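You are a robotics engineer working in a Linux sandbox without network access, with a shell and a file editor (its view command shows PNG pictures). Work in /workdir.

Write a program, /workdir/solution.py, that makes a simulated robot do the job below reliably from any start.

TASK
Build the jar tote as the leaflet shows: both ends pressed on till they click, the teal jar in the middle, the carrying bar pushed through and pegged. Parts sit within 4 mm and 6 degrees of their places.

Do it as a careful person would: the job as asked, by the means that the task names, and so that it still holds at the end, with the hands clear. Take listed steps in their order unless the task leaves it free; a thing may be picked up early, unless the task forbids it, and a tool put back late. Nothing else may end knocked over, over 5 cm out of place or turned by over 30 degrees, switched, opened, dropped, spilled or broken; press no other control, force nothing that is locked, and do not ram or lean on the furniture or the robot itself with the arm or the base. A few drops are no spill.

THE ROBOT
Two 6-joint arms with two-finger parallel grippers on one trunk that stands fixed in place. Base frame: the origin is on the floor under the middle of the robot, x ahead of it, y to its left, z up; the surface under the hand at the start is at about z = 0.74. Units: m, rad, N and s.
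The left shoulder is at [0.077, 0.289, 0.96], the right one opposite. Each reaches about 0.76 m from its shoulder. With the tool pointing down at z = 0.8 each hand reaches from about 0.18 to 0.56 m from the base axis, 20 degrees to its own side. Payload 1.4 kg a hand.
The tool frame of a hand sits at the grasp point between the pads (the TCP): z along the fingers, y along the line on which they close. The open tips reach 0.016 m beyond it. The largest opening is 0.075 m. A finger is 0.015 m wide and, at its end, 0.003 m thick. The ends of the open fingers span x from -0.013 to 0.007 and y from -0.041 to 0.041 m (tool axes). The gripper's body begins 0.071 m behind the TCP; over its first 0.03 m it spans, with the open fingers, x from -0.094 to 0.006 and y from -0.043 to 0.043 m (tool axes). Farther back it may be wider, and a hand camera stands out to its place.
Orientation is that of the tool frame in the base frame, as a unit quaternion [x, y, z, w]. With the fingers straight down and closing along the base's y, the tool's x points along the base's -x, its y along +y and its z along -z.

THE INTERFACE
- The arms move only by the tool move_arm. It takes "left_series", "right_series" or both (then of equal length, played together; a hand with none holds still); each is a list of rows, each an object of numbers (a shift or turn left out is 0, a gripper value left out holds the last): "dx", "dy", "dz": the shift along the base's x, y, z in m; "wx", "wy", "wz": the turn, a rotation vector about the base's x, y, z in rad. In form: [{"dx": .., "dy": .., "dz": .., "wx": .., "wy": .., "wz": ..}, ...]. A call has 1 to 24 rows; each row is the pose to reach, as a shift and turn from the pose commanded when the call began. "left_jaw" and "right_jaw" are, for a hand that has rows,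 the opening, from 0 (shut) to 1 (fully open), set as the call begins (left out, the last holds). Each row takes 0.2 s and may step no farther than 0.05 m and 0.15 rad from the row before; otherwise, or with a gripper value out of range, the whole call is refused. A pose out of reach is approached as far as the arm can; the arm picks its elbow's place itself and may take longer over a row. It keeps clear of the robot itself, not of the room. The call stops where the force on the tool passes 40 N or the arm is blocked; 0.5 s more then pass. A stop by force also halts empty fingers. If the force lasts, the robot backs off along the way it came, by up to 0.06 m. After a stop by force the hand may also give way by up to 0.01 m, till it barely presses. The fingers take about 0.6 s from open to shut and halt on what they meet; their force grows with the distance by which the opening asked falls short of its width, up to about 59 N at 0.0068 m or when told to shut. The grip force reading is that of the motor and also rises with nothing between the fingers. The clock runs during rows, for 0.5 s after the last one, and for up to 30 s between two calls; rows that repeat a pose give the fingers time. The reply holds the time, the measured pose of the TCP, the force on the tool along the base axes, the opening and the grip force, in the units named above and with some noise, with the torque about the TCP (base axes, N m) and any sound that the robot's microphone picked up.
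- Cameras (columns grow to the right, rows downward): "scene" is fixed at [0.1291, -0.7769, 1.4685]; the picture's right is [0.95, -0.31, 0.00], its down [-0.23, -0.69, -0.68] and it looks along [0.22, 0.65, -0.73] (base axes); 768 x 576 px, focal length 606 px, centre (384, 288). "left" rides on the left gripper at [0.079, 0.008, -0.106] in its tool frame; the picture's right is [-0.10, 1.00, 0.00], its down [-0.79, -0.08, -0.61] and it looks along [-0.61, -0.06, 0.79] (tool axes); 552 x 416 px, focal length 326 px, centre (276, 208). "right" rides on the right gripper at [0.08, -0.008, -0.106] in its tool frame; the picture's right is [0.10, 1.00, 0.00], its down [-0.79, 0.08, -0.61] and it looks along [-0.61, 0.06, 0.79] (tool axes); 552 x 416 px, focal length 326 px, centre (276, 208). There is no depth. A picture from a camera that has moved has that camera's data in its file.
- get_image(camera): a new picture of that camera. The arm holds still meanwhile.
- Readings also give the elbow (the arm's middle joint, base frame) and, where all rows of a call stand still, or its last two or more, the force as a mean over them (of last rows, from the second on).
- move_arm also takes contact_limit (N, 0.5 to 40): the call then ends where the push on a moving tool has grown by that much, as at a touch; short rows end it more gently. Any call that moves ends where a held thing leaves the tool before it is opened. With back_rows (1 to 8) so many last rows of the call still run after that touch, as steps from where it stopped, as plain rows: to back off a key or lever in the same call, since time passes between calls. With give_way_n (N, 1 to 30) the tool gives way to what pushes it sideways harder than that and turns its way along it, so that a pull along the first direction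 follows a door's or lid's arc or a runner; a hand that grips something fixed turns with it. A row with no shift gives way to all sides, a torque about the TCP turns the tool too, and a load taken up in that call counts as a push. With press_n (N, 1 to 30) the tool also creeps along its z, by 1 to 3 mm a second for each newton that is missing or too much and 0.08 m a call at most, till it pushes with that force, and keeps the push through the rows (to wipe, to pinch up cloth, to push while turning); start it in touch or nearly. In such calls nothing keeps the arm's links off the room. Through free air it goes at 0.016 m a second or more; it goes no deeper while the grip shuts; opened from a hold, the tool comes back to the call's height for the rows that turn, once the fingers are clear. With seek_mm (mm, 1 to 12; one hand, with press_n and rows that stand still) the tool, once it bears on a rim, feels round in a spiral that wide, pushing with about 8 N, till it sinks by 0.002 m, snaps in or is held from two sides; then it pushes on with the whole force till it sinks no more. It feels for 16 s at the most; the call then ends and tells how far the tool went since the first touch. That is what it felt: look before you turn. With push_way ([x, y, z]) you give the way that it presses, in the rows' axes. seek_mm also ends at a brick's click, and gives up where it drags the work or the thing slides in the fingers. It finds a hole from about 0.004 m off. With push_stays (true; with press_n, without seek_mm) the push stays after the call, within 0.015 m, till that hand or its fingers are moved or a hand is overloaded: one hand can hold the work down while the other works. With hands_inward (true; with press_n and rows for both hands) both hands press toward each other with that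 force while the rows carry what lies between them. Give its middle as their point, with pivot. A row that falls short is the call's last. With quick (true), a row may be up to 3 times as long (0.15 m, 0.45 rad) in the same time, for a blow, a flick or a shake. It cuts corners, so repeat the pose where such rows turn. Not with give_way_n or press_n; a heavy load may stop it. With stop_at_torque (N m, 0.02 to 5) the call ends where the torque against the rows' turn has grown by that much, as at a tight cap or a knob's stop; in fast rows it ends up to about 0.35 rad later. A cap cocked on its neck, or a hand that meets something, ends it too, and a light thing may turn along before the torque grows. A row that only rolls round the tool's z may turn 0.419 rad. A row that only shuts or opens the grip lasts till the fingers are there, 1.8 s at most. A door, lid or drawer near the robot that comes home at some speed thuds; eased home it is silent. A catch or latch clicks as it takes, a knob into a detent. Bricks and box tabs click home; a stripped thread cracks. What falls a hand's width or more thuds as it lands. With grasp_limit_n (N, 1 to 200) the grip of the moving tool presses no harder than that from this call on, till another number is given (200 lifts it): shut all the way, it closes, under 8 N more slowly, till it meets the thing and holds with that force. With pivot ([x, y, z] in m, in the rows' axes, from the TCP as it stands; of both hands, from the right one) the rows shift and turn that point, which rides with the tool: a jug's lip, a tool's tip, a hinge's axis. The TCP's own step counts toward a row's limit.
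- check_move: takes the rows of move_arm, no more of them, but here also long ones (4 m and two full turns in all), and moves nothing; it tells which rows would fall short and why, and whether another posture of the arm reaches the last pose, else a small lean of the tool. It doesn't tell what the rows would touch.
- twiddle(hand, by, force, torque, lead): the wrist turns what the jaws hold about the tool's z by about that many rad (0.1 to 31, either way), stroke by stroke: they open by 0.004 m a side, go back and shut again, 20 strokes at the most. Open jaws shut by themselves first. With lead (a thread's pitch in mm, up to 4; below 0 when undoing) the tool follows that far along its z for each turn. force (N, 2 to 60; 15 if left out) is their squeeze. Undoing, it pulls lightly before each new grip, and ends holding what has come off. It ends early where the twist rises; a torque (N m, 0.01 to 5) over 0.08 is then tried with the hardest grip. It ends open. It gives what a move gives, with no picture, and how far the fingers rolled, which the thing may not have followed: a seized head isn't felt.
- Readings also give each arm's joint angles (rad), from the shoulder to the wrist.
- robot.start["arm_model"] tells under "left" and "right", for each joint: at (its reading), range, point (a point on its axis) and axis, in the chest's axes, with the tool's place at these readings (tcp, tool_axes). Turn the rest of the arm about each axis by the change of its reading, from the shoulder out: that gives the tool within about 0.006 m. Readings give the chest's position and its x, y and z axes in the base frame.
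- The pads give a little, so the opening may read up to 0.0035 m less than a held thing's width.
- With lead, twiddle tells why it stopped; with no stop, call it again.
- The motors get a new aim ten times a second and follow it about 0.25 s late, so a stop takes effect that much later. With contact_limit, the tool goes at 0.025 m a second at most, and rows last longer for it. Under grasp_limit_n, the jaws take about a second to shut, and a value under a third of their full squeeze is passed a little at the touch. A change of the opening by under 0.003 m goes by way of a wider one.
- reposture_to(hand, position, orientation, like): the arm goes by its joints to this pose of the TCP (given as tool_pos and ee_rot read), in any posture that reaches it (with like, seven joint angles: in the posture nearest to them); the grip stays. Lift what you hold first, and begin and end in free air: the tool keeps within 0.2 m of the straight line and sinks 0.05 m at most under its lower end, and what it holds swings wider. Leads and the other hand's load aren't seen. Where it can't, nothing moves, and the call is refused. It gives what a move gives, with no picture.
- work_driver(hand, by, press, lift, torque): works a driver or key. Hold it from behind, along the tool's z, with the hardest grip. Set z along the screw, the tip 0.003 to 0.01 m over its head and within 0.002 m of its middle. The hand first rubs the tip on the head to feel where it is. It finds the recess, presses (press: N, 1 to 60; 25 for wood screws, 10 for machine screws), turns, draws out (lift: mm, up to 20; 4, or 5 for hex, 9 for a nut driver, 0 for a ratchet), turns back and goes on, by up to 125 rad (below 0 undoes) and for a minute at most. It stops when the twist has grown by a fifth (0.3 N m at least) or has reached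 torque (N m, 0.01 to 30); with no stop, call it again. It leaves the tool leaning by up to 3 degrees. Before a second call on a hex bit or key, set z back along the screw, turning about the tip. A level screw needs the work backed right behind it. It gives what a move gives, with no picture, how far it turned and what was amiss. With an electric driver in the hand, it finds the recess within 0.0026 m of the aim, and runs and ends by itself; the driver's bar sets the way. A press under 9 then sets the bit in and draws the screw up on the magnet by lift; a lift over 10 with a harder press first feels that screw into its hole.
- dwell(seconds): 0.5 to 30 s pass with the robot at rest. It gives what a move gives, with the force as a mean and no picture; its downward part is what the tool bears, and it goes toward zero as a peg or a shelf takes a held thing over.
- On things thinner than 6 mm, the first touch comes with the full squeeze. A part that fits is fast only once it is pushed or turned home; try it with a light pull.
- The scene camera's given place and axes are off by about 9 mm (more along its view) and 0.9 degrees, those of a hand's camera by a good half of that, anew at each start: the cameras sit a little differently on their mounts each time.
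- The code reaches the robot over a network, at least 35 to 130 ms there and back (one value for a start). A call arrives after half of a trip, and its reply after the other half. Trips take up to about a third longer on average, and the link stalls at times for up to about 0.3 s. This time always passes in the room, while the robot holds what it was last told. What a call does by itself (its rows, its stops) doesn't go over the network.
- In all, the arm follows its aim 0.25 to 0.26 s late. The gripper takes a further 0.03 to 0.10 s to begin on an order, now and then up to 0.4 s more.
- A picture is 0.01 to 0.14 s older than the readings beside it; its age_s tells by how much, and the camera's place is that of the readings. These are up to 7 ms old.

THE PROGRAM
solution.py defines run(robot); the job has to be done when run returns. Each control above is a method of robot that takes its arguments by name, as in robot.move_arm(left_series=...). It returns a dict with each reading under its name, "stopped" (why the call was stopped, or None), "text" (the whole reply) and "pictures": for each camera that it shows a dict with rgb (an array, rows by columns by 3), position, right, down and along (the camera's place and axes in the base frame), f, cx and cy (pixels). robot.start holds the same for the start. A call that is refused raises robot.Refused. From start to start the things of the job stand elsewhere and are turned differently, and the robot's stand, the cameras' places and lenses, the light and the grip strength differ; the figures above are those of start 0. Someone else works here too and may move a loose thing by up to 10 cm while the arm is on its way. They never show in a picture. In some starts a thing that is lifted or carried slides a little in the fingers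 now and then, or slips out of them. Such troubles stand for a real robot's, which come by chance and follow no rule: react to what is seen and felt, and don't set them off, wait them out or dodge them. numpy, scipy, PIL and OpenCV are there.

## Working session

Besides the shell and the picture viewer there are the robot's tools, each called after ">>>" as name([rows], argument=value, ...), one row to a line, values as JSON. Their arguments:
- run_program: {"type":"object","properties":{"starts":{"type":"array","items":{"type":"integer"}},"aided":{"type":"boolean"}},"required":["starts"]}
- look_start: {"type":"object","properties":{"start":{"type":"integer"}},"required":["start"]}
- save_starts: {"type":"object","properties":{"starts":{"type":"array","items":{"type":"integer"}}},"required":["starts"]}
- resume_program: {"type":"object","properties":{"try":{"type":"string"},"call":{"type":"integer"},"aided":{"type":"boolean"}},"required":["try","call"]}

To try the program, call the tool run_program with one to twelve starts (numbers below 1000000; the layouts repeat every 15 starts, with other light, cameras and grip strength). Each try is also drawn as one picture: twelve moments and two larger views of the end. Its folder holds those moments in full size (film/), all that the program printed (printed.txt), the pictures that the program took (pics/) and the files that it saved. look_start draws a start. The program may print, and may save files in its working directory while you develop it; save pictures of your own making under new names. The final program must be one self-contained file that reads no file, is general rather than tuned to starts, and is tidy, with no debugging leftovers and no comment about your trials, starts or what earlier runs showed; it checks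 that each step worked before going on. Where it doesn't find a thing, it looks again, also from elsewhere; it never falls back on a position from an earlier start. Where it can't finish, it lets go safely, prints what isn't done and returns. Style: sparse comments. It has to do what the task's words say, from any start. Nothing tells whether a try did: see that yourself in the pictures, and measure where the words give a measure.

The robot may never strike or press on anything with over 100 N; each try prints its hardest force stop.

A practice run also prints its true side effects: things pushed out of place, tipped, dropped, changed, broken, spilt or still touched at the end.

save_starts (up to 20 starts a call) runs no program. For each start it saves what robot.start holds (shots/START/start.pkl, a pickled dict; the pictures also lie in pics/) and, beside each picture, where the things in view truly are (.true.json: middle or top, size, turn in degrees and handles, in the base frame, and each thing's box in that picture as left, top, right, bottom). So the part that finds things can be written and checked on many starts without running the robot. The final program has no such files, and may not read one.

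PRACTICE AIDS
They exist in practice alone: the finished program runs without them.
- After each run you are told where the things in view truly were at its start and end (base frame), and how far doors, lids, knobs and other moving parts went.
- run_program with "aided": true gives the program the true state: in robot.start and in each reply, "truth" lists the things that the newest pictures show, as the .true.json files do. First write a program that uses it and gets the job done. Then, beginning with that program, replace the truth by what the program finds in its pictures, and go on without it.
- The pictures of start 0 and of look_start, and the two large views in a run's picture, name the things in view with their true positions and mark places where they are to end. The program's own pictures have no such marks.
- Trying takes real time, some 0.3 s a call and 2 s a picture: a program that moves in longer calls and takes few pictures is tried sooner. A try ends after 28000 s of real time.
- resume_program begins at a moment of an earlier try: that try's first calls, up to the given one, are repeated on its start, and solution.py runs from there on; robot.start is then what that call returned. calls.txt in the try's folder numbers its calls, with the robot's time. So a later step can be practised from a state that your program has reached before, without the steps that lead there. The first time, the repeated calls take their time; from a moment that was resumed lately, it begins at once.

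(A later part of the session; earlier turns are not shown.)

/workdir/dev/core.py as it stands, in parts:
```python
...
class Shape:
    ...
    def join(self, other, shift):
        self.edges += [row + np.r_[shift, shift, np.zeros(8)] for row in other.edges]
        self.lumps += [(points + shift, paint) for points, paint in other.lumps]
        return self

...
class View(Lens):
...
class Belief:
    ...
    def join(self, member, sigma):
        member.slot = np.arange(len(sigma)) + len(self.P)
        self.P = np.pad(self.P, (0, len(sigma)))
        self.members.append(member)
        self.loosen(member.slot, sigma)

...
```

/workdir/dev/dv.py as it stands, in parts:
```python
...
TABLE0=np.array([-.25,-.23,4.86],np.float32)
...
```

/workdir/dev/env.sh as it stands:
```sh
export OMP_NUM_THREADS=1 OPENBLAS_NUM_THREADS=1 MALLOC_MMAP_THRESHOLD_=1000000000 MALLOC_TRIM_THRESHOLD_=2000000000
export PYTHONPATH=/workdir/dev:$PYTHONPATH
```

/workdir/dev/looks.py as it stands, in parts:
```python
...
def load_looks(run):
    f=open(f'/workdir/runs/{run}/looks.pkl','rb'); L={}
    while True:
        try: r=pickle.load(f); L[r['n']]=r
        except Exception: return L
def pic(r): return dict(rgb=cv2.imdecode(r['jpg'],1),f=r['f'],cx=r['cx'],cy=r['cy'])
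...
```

```bash
cd /workdir/dev; cat > key.sh <<'E'
for r in "$@"; do echo "== $r"; grep -E "plan |TROUBLE|>>|lost|lacking|CRASH|UNDONE|\] left" /workdir/runs/$r/printed.txt | grep -v "'heard': 'snap'" | sed -E 's/ t[0-9]+ c[0-9]+//; s/ +/ /g' | cut -c1-${W:-170} | uniq -f1; done
E
bash key.sh 023_start{1,2,3,4,5,6,7,8} | grep -v "\] left"
```

```text
== 023_start1
[27] lacking [] 0.44 (np.float64(0.6550000000000004), np.float64(-0.029999999999999583))
[27] plan end 1.087 left [ 0. 0. 146.] [ 0.77 0. -0.64] tip 0
[55] plan end 0.25 left [ 0. 0. 146.] [ 0.5 0. -0.87] tip 0
[83] plan lower slat 0.5105 right [-45. 0. 14.] [ 0.17 0. -0.98] tip 0
[112] plan lower slat 1.643 right [-45. 0. 14.] [ 0.17 0. -0.98] tip 15
[145] plan upper slat 1.478 left [-60. 0. 14.] [ 0. 0. -1.] tip 0
[157] TROUBLE out of the left arm's reach
[162] plan upper slat 1.449 right [-45. 0. 14.] [ 0.17 0. -0.98] tip 0
[192] plan upper slat 3.597 right [-45. 0. 14.] [ 0.17 0. -0.98] tip 25
[219] plan jar 1.766 right [ 0. 0. 56.] [ 0.64 0. -0.77] tip 0
[241] plan teal jar 0.02778 right [ 0. 0. 56.] [ 0.17 0. -0.98] tip 0
[263] plan jar 2.974 right [ 0. 0. 56.] [-0.17 0. -0.98] tip 0
[290] plan bar's first end 2.432 right [60. 0. 2.] [ 0. 0. -1.] tip 0
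[324] TROUBLE the bar is not where it was
[324] lost floor [ 0.44 -0.07 0.75]
[363] TROUBLE the bar is not where it was
[372] lost bar [0.25 0.01 0.75]
[430] plan bar's first end 1.513 right [30. 0. 2.] [ 0. 0. -1.] tip 0
[473] TROUBLE the bar is not where it was
[483] UNDONE ["bar's first end", 'peg', 'peg'] troubles 5 MB 158
== 023_start2
[27] lacking [] 0.43 (np.float64(0.6650000000000004), np.float64(0.04000000000000048))
[27] plan end 0.852 left [ 0. 0. 146.] [ 0.77 0. -0.64] tip 0
[31] TROUBLE the end is not where it was
[31] lost end [0.55 0.18 0.83]
[87] plan end 1.665 left [ 0. 0. 146.] [ 0.77 0. -0.64] tip 0
[91] TROUBLE the end is not where it was
[91] lost end [0.55 0.17 0.83]
[145] plan end 1.446 left [ 0. 0. 146.] [ 0.77 0. -0.64] tip 0
[148] TROUBLE the end is not where it was
[148] lost end [0.55 0.18 0.83]
[198] plan end 2.626 left [ 0. 0. 163.] [ 0. -0.77 -0.64] tip 0
[202] TROUBLE the end is not where it was
[202] lost end [0.55 0.18 0.83]
[258] plan end 1.449 left [ 0. 0. 146.] [ 0.77 0. -0.64] tip 0
[261] TROUBLE the end is not where it was
[262] UNDONE ['end', 'end', 'lower slat', 'lower slat', 'upper slat', 'upper slat', 'jar', 'teal jar', 'jar', "bar's first end", 'peg', 'peg'] troubles 5 MB 156
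== 023_start3
[34] lacking [] 0.44 (np.float64(0.6550000000000004), np.float64(-0.21999999999999975))
[34] plan end 1.284 right [ 0. 0. 146.] [ 0.87 0. -0.5 ] tip 0
[70] plan end 0.55 left [ 0. 0. 163.] [ 0. -0.5 -0.87] tip 0
[101] plan lower slat 0.4837 right [-45. 0. 14.] [ 0.17 0. -0.98] tip 0
[130] plan lower slat 1.646 right [-45. 0. 14.] [ 0.17 0. -0.98] tip 15
[157] plan upper slat 1.493 left [-45. 0. 14.] [ 0.17 0. -0.98] tip 0
[161] TROUBLE the slat has shifted
[161] plan upper slat 1.906 left [-60. 0. 14.] [ 0.17 0. -0.98] tip 0
[195] plan upper slat 3.387 right [-45. 0. 14.] [ 0.34 0. -0.94] tip 15
[225] plan jar 1.9 right [ 0. 0. 56.] [ 0.64 0. -0.77] tip 0
[254] plan teal jar 0.02778 right [ 0. 0. 56.] [ 0.17 0. -0.98] tip 0
[277] plan jar 0.7356 right [ 0. 0. 56.] [ 0. 0. -1.] tip 0
[306] plan bar's first end 4.761 right [-60. 0. 2.] [ 0.26 0. -0.97] tip 0
[390] plan bar 1.521 left [-90. -3. 0.] [0. 1. 0.] tip 0
[416] plan peg 1.659 right [ 0. 0. 45.] [ 0.64 0. -0.77] tip 0
[450] plan peg 2.281 right [ 0. 0. 45.] [ 0.64 0. -0.77] tip 0
[492] UNDONE [] troubles 1 MB 155
== 023_start4
[27] lacking [] 0.53 (np.float64(0.6450000000000004), np.float64(0.05000000000000049))
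[27] plan end 0.4111 left [ 0. 0. 163.] [ 0. -0.34 -0.94] tip 0
[56] plan end 0.4111 left [ 0. 0. 163.] [ 0. -0.34 -0.94] tip 0
[89] plan lower slat 0.4998 left [-45. 0. 14.] [ 0.17 0. -0.98] tip 0
[104] >> move_arm stopped in row 20 (left hand): the held thing left the tool; the commanded pose is now the measured one {'stopped in row 20 (left hand)': 'the held thin
[104] TROUBLE the left arm was stopped: stopped in row 20 (left hand): the held thing left the tool; the commanded pose is now the measured one
[104] lost slat [0.36 0.04 0.87]
[109] plan lower slat 0.5842 left [-45. 0. 14.] [ 0.17 0. -0.98] tip 0
[137] plan lower slat 1.934 left [-45. 0. 14.] [ 0.17 0. -0.98] tip 15
[167] plan upper slat 2.961 right [-60. 0. 14.] [ 0.17 0. -0.98] tip 15
[199] plan upper slat inf left [-90. 0. 14.] [ 0.64 0. -0.77] tip 0
[199] TROUBLE no hand can bring the slat
[199] plan upper slat inf left [-90. 0. 14.] [ 0.64 0. -0.77] tip 0
[199] TROUBLE no hand can bring the slat
[199] plan upper slat inf left [-90. 0. 14.] [ 0.64 0. -0.77] tip 0
[199] TROUBLE no hand can bring the slat
[199] plan upper slat inf left [-90. 0. 14.] [ 0.64 0. -0.77] tip 0
[199] TROUBLE no hand can bring the slat
[201] UNDONE ['upper slat', 'jar', 'teal jar', 'jar', "bar's first end", 'peg', 'peg'] troubles 5 MB 149
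== 023_start5
[27] lacking [] 0.49 (np.float64(0.6450000000000004), np.float64(0.03000000000000047))
[27] plan end 0.6616 left [ 0. 0. 146.] [ 0.64 0. -0.77] tip 0
[62] plan end 0.4111 left [ 0. 0. 163.] [ 0. -0.34 -0.94] tip 0
[95] plan lower slat 0.4948 left [-45. 0. 14.] [ 0.17 0. -0.98] tip 0
[128] plan lower slat 0.7307 left [-45. 0. 14.] [ 0.34 0. -0.94] tip 0
[191] plan upper slat 2.261 right [-30. 0. 14.] [ 0.5 0. -0.87] tip 0
[222] plan upper slat 3.015 left [-60. 0. 14.] [ 0.17 0. -0.98] tip 15
[251] plan jar 1.903 right [ 0. 0. 56.] [ 0.64 0. -0.77] tip 0
[286] plan teal jar 0.1111 right [ 0. 0. 56.] [ 0.34 0. -0.94] tip 0
[298] >> move_arm stopped in row 10 (right hand): the held thing left the tool; the commanded pose is now the measured one {'stopped in row 10 (right hand)': 'the held th
[298] TROUBLE the right arm was stopped: stopped in row 10 (right hand): the held thing left the tool; the commanded pose is now the measured one
[298] lost teal jar [ 0.39 -0.23 0.89]
[307] plan teal jar 0.5598 right [ 0. 0. 56.] [ 0.5 0. -0.87] tip 0
[331] plan jar 0.4519 right [ 0. 0. 56.] [ 0. 0. -1.] tip 0
[360] plan bar's first end 2.303 right [30. 0. 2.] [ 0. 0. -1.] tip 0
[436] TROUBLE the bar is not where it was
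[436] lost floor [0.44 0. 0.75]
[436] lost peg [ 0.33 -0.1 0.77]
[467] TROUBLE the bar is not where it was
[474] >> move_arm None {'heard': 'thud, thud'} []
[474] lost bar [ 0.24 -0.01 0.75]
[612] TROUBLE no bar was in sight
[612] lost peg [ 0.26 -0.1 0.77]
[753] TROUBLE no bar was in sight
[754] UNDONE ["bar's first end", 'peg', 'peg'] troubles 5 MB 166
== 023_start6
[27] lacking [] 0.43 (np.float64(0.6490000000000004), np.float64(-0.20999999999999974))
[27] plan end 1.3 left [ 0. 0. 163.] [ 0. -0.87 -0.5 ] tip 0
[55] plan end 0.55 left [ 0. 0. 163.] [ 0. -0.5 -0.87] tip 0
[96] plan lower slat 0.5069 right [-45. 0. 14.] [ 0.17 0. -0.98] tip 0
[122] plan lower slat 0.5207 right [-45. 0. 14.] [ 0.17 0. -0.98] tip 0
[149] plan upper slat 1.179 left [-45. 0. 14.] [ 0. 0. -1.] tip 0
[183] plan upper slat 2.648 right [-60. 0. 14.] [ 0. 0. -1.] tip 15
[214] plan jar 1.842 right [ 0. 0. 56.] [ 0.64 0. -0.77] tip 0
[242] plan teal jar 0.02778 right [ 0. 0. 56.] [ 0.17 0. -0.98] tip 0
[265] plan jar 0.4809 right [ 0. 0. 56.] [ 0. 0. -1.] tip 0
[296] plan bar's first end 1.365 right [30. 0. 2.] [ 0. 0. -1.] tip 0
[360] TROUBLE the bar is not where it was
[360] lost floor [ 0.41 -0.04 0.75]
[420] TROUBLE the bar is not where it was
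[420] lost block [ 0.32 -0.41 0.75]
[454] lost bar [0.26 0.07 0.75]
[511] plan bar's first end 2.6 right [45. 0. 2.] [ 0.26 0. -0.97] tip 0
[514] TROUBLE the bar has shifted
[514] plan bar's first end 2.309 right [30. 0. 2.] [ 0. 0. -1.] tip 0
[538] TROUBLE the bar is not where it was
[538] lost floor [ 0.41 -0.04 0.75]
[580] TROUBLE the bar is not where it was
[591] UNDONE ["bar's first end", 'peg', 'peg'] troubles 5 MB 157
== 023_start7
[27] lacking [] 0.53 (np.float64(0.6350000000000003), np.float64(0.04000000000000048))
[27] plan end 0.25 left [ 0. 0. 146.] [ 0.5 0. -0.87] tip 0
[58] plan end 0.002571 left [ 0. 0. 146.] [ 0. 0. -1.] tip 0
[84] plan lower slat 0.4863 left [-45. 0. 14.] [ 0.17 0. -0.98] tip 0
[131] lost slat [0.25 0.15 0.75]
[190] plan lower slat 0.4863 right [-45. 0. 14.] [ 0.17 0. -0.98] tip 0
[228] TROUBLE the slat is not where it was
[228] lost floor [0.37 0.01 0.75]
[228] lost slat [0.53 0.06 0.75]
[228] lost slat [ 0.59 -0.02 0.75]
[267] TROUBLE the slat is not where it was
[267] lost jar [ 0.44 -0.24 0.77]
[267] lost block [ 0.29 -0.31 0.75]
[301] lost slat [0.52 0.04 0.75]
[358] plan lower slat 1.901 left [-45. 0. 14.] [ 0.34 0. -0.94] tip 0
[362] TROUBLE the slat is not where it was
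[362] lost slat [0.53 0.06 0.75]
[417] plan lower slat inf left [-90. 0. 14.] [ 0.64 0. -0.77] tip 0
[417] TROUBLE no hand can bring the slat
[417] plan lower slat inf left [-90. 0. 14.] [ 0.64 0. -0.77] tip 0
[417] TROUBLE no hand can bring the slat
[418] UNDONE ['lower slat', 'upper slat', 'upper slat', 'jar', 'teal jar', 'jar', "bar's first end", 'peg', 'peg'] troubles 5 MB 166
== 023_start8
[27] lacking [] 0.43 (np.float64(0.6850000000000004), np.float64(-0.06999999999999962))
[27] plan end 1.029 right [ 0. 0. 146.] [ 0.87 0. -0.5 ] tip 0
[57] plan end 0.4111 left [ 0. 0. 163.] [ 0. -0.34 -0.94] tip 0
[85] plan lower slat 0.49 left [-45. 0. 14.] [ 0.17 0. -0.98] tip 0
[118] plan lower slat 0.725 right [-45. 0. 14.] [ 0.34 0. -0.94] tip 0
[149] plan upper slat 1.997 right [-45. 0. 14.] [ 0.34 0. -0.94] tip 0
[177] plan upper slat 3.003 right [-45. 0. 14.] [ 0. 0. -1.] tip 25
[202] plan jar 1.704 right [ 0. 0. 56.] [ 0.64 0. -0.77] tip 0
[233] plan teal jar 0.02778 right [ 0. 0. 56.] [ 0.17 0. -0.98] tip 0
[261] plan jar 0.4054 right [ 0. 0. 56.] [ 0. 0. -1.] tip 0
[287] plan bar's first end 1.646 right [45. 0. 2.] [ 0. 0. -1.] tip 0
[325] plan bar 1.794 left [-90. -3. 0.] [0. 1. 0.] tip 0
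[354] plan peg 1.446 right [ 0. 0. 45.] [ 0.64 0. -0.77] tip 0
[390] >> move_arm None {'heard': 'thud'} []
[399] TROUBLE the peg did not stay in its place
[399] lost floor [ 0.43 -0.07 0.75]
[411] plan bar 0.3738 right [-60. 0. 2.] [ 0.26 0. -0.97] tip 0
[431] plan peg 2.318 right [ 0. 0. 45.] [ 0.77 0. -0.64] tip 0
[467] plan peg 2.333 right [ 0. 0. 45.] [ 0.77 0. -0.64] tip 0
[516] UNDONE [] troubles 1 MB 162
```

```bash
cd /workdir/dev; . ./env.sh; cat > t16.py <<'E'
from looks import *
for run in sys.argv[1:]:
    L=load_looks(run); tab={}
    print(run); out=[]
    for n,r in L.items():
        if r['cam']!='left': continue
        t=tab.get(r['cam'],TABLE0); v=View(pic(r),t); 
        if abs(v.table-t)[:2].max()>.04 or n<20: out.append('%d:%s'%(n,np.round(v.table,2).tolist()))
        tab[r['cam']]=v.table
    print(' '.join(out[:14]).replace('0000001','').replace('99999','')[:1500])
E
sed -i 's/np.round(v.table,2).tolist()/"(%.2f %.2f %.2f)"%tuple(v.table)/' t16.py; python t16.py 023_start{1,2,5,6,7}; python looks.py 023_start2 420 17 19 21 23 25 27 31 91
```

```text
023_start1
17:(-0.24 -0.21 4.68) 19:(-0.23 -0.21 4.66) 68:(-0.19 -0.19 4.76) 150:(-0.26 -0.21 4.59) 307:(-0.14 -0.17 4.92) 311:(-0.01 -0.16 4.76) 333:(0.03 -0.18 4.49)
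023_start2
17:(-0.25 -0.26 4.97) 19:(-0.24 -0.27 4.96) 29:(-0.21 -0.27 4.94) 31:(-0.06 -0.16 5.51) 33:(-0.01 -0.20 4.97) 151:(0.00 -0.19 4.61)
023_start5
17:(-0.24 -0.25 4.98) 19:(-0.23 -0.25 4.91) 40:(-0.23 -0.26 4.86) 113:(-0.21 -0.23 5.10) 132:(-0.28 -0.24 4.81) 143:(-0.21 -0.25 4.74) 377:(-0.17 -0.20 4.93) 416:(-0.15 -0.17 4.85) 422:(-0.01 -0.20 4.79)
023_start6
17:(-0.29 -0.19 4.88) 19:(-0.27 -0.19 4.74) 335:(-0.22 -0.18 4.92) 354:(-0.11 -0.19 4.91) 357:(-0.04 -0.16 5.04) 360:(-0.03 -0.12 5.30) 395:(-0.04 -0.19 4.90) 420:(-0.03 -0.10 5.18) 536:(-0.03 -0.10 5.13) 538:(-0.03 -0.14 5.10) 549:(-0.04 -0.15 5.23) 580:(-0.05 -0.20 4.92)
023_start7
17:(-0.25 -0.17 4.89) 19:(-0.25 -0.18 4.80) 30:(-0.22 -0.17 4.86) 40:(-0.25 -0.21 4.73) 63:(-0.29 -0.17 4.86) 88:(-0.29 -0.16 4.80) 98:(-0.23 -0.18 4.84) 109:(-0.07 -0.23 4.84) 112:(-0.03 -0.20 4.41) 137:(-0.01 -0.16 4.89) 141:(0.01 -0.10 4.83) 143:(-0.02 -0.16 4.92) 169:(-0.00 -0.08 4.56) 171:(-0.02 -0.16 4.79)
```

View /workdir/dev/m1.png

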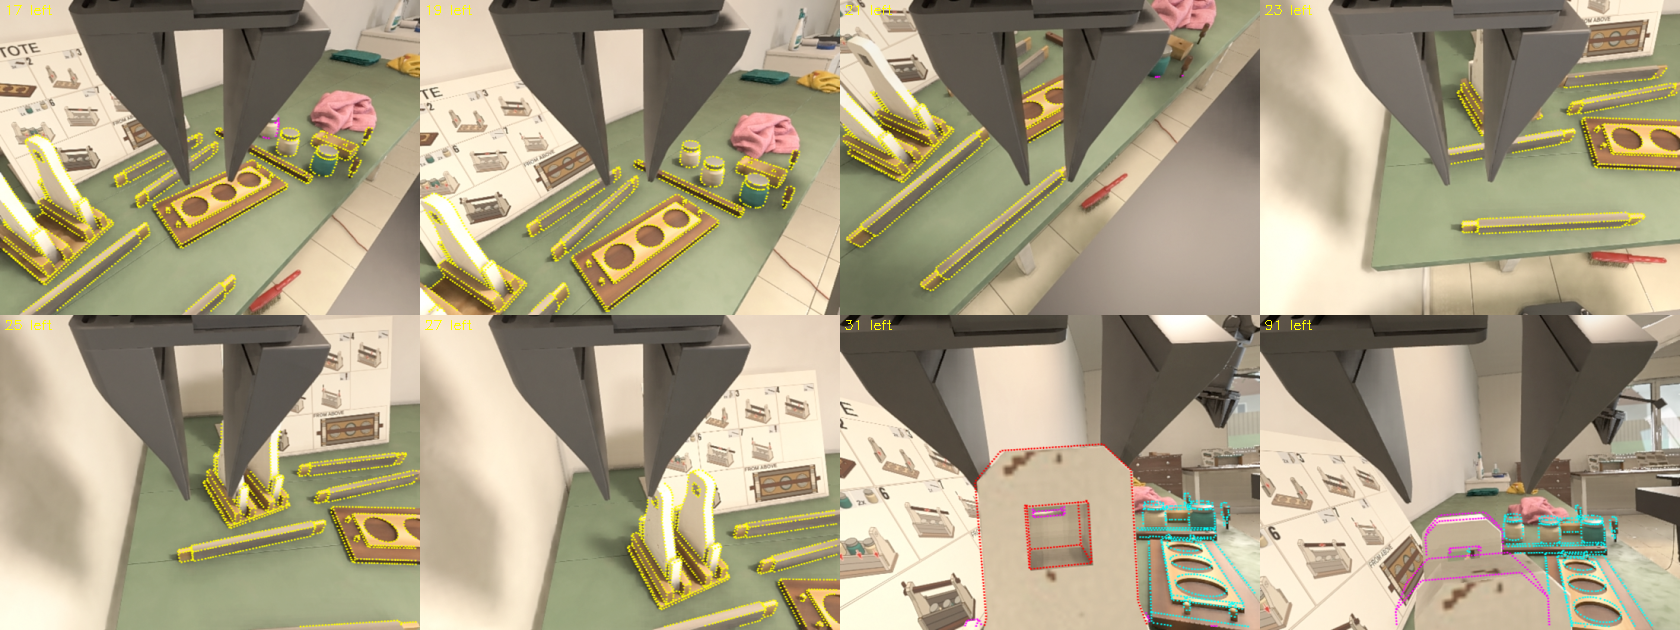

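```bash
cd /workdir/dev; . ./env.sh; awk -F'[][ ]' '$2>=325 && $2<=399' ../runs/023_start8/printed.txt | sed -E 's/np.float64//g; s/ t[0-9]+ c[0-9]+//; s/ +/ /g' | cut -c1-150; python looks.py 023_start8 420 353 354 377 380 383 385 389 391 2>&1 | tail -1; sed -n 383,396p ../runs/023_start8/calls.txt | cut -c1-200
```

```text
[325] look left flo?* bar+*0.89/0.7/82 end+*0.93/0.9/53 end+*0.98/0.9/31
[325] left [ 1.7 -0.6 -0.7 -0.1 0.2 0.3] 0 True
[325] == checkpoint 9
[325] plan bar 1.794 left [-90. -3. 0.] [0. 1. 0.] tip 0
[330] look left flo+0.87/0.6/415 bar+*0.93/0.8/131
[330] confirm [ 0.7 0.5 1.5 0.2 0.3 -0. ]
[332] look left flo+0.86/0.6/503 bar+*0.97/0.9/182
[332] confirm [ 0.7 -0.1 0.9 0.1 0.2 0. ]
[333] at grasp [ 0.1 0.8 -0. -0.1 -0.3 0.1]
[334] width 0.015
[335] look left flo+0.85/0.4/412 bar+*0.85/0.8/116
[335] hold [-0.4 1.3 -0.8 0.2 -0.3 -0.8]
[336] look left flo+*0.86/0.4/404 bar+*0.86/0.7/117 end?* end?*
[336] hover [[-2.7, -0.4, -2.1]] tilt [ 0.8 0.7 -0.3] sd 0.72 [(0.3), (-0.3)] F [-2.2 2.4 1.4]
[338] look left flo+*0.88/0.4/353 bar+*0.89/0.7/117 end?* end+*0.93/0.8/118
[338] high [[-0.5, -1.0, -2.2]] tilt [ 0.4 0.5 -0.6] sd 0.70 [(0.3), (-0.0)] F [ 0.5 -2.2 -1.9]
[339] near [[-0.2, 0.1, -1.0]] tilt [ 0.3 0.4 -0. ] sd 0.75 [(0.3), (-0.0)] F [ 0.7 -1.5 -2.8]
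[340] look left flo+*0.87/0.5/328 bar+*0.89/0.7/97 end?* end+*0.88/0.8/137
[340] seen [[-0.4, 0.1, -1.1]] tilt [ 0.5 0.2 -0.1] sd 0.65 [(0.4), (0.1)] F [ 0.7 -1.5 -2.8]
[342] near [[-0.7, -0.0, 0.8]] tilt [-0. -0. -0.1] sd 0.71 [(0.4), (0.1)] F [ 0.7 -1.6 -1.3]
[343] look left flo+*0.88/0.5/325 bar+*0.88/0.7/99 end?* end+*0.87/0.8/136
[343] seen [[-1.0, -0.3, 0.1]] tilt [ 0.1 -0.1 -0.3] sd 0.62 [(0.4), (0.2)] F [ 0.7 -1.6 -1.3]
[345] in [[-0.2, -0.2, -0.4]] tilt [-0.1 0.1 -0.2] sd 0.71 [(0.4), (0.2)] F [ 0.1 -0.2 -0.7]
[346] look left flo+*0.87/0.5/322 bar+*0.86/0.7/67 end?* end+*0.82/0.8/269
[346] seen [[-0.3, -0.3, -0.4]] tilt [-0. 0.1 -0.1] sd 0.61 [(0.4), (0.3)] F [ 0.1 -0.2 -0.7]
[349] in [[-1.5, -0.4, 1.6]] tilt [-0.2 0.3 -0.1] sd 0.78 [(0.4), (0.3)] F [-0.4 -0.5 0.6]
[350] look left flo+*0.89/0.5/171 bar+*0.83/0.7/78 sta+0.95/0.9/55 end?* end+*0.92/0.9/228
[350] seen [[-1.6, -0.8, 0.5]] tilt [ 0. -0.1 -0.5] sd 0.59 [(0.4), (0.4)] F [-0.4 -0.5 0.6]
[354] look left flo+*0.88/0.4/169 bar+*0.87/0.7/125 sta+0.98/1.0/59 end?* end+*0.88/0.9/215
[354] left [ 1.5 -0.2 1. -0.4 0.3 0. ] 0 True
[354] == checkpoint 10
[354] plan peg 1.446 right [ 0. 0. 45.] [ 0.64 0. -0.77] tip 0
[360] look right flo-0.17/0.3/556 peg+*0.84/0.4/81
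[360] confirm [-0.3 1.1 1.2 0.1 -0.1 0.3]
[362] look right flo-0.13/0.2/445 peg+*0.84/0.3/87
[362] confirm [ 0.1 1.6 0.7 -0.1 -0.1 0.2]
[363] at grasp [-0.9 0.2 0.1 0.3 0.4 0.3]
[364] width 0.0123
[366] look right flo-0.15/0.2/578 peg-*0.81/0.2/66
[366] hold [ 0.2 0. 0.3 -0. -0.2 0. ]
[370] look right flo?0.17/0.1/64 bar?* peg+*0.94/0.4/66
[370] hover [[3.4, -0.3, -0.5]] tilt [ 0.2 0.2 -0.1] sd 1.39 F [-2.7 -2.3 -1.4]
[372] look right flo?0.12/0.1/77 bar?* peg+*0.93/0.4/66
[372] watch 111 [0.52 0.55 0.61 0.62]
[375] look left flo-0.19/0.2/517 bar?*0.38/0.3/58 peg+*0.85/0.7/67
[375] view [[0.9, -1.1, 1.4]] tilt [ 0.2 -0. -0.3] sd 0.93 F [3.8 2.8 0. ]
[375] watch 108 [0.49 0.57 0.6 0.61]
[378] look left flo-0.14/0.2/303 bar?*0.19/0.0/77 peg+*0.64/0.9/127
[378] view [[0.9, -0.9, 1.5]] tilt [ 0.2 -0.1 -0.3] sd 0.88 F [3.8 2.8 0. ]
[378] watch 126 [0.47 0.53 0.55 0.57]
[381] look left flo-0.22/0.2/543 bar?*0.04/0.0/57 peg+*0.91/0.7/73
[381] view [[0.7, -1.0, 1.9]] tilt [ 0.2 -0.2 -0.4] sd 0.86 F [3.8 2.8 0. ]
[381] high [[0.7, -1.0, 1.9]] tilt [ 0.2 -0.2 -0.4] sd 0.86 F [3.8 2.8 0. ]
[382] near [[-0.5, -0.5, 0.2]] tilt [-0.2 0.3 -0.2] sd 0.99 F [3.4 2. 1.2]
[383] look left flo-0.21/0.2/548 bar?*0.03/0.0/54 peg+*0.82/0.7/70
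[383] seen [[0.6, 0.0, -0.2]] tilt [-0.2 0.2 -0.1] sd 0.88 F [3.4 2. 1.2]
[385] in [[2.0, 1.6, -0.1]] tilt [-0. -0.3 0.1] sd 1.03 F [-1.5 0. 1.4]
[386] look left flo-0.22/0.2/542 bar?*0.06/0.0/51 peg+*0.82/0.7/60
[386] seen [[0.8, 0.4, -0.4]] tilt [-0.1 -0.2 -0. ] sd 1.90 F [-1.5 0. 1.4]
[387] in [[-0.6, -0.3, -0.8]] tilt [-0.3 0.1 0. ] sd 1.96 F [3. 1.8 1.5]
[388] look left flo-0.22/0.2/534 bar?*0.16/0.3/35 peg+*0.74/0.6/18
[388] seen [[-0.7, -0.1, -1.4]] tilt [-0.2 0.2 0.1] sd 2.63 F [3. 1.8 1.5]
[390] >> move_arm None {'heard': 'thud'} []
[392] look right flo?0.10/0.0/89 bar?*0.00/0.1/14 peg-*0.40/0.0/37
[393] look left flo-0.22/0.2/572 bar?*0.06/0.0/45 peg-*0.05/0.0/63
[393] watch 270 [0.64 0.65 0.66 0.66]
[396] look right flo-*0.11/0.2/475 peg-*0.17/0.0/62
[396] watch 52 [0.56 0.66 0.68 0.73]
[399] look left flo-*0.21/0.3/610 peg-*0.19/0.0/84
[399] left [ 2.3 -0. 0.1 -0.2 0.1 0. ] 4 False
[399] TROUBLE the peg did not stay in its place
[399] == checkpoint 11
[399] lost floor [ 0.43 -0.07 0.75]
KeyError: 353
383 757.3 s get_image
384 762.6 s move_arm
385 766.4 s move_arm
386 766.5 s get_image
387 770.1 s move_arm
388 770.2 s get_image
389 772.5 s move_arm
390 774.3 s move_arm
391 777.3 s move_arm
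392 777.3 s get_image
393 777.8 s get_image
394 784.6 s move_arm
395 785.8 s move_arm
396 785.9 s get_image
```

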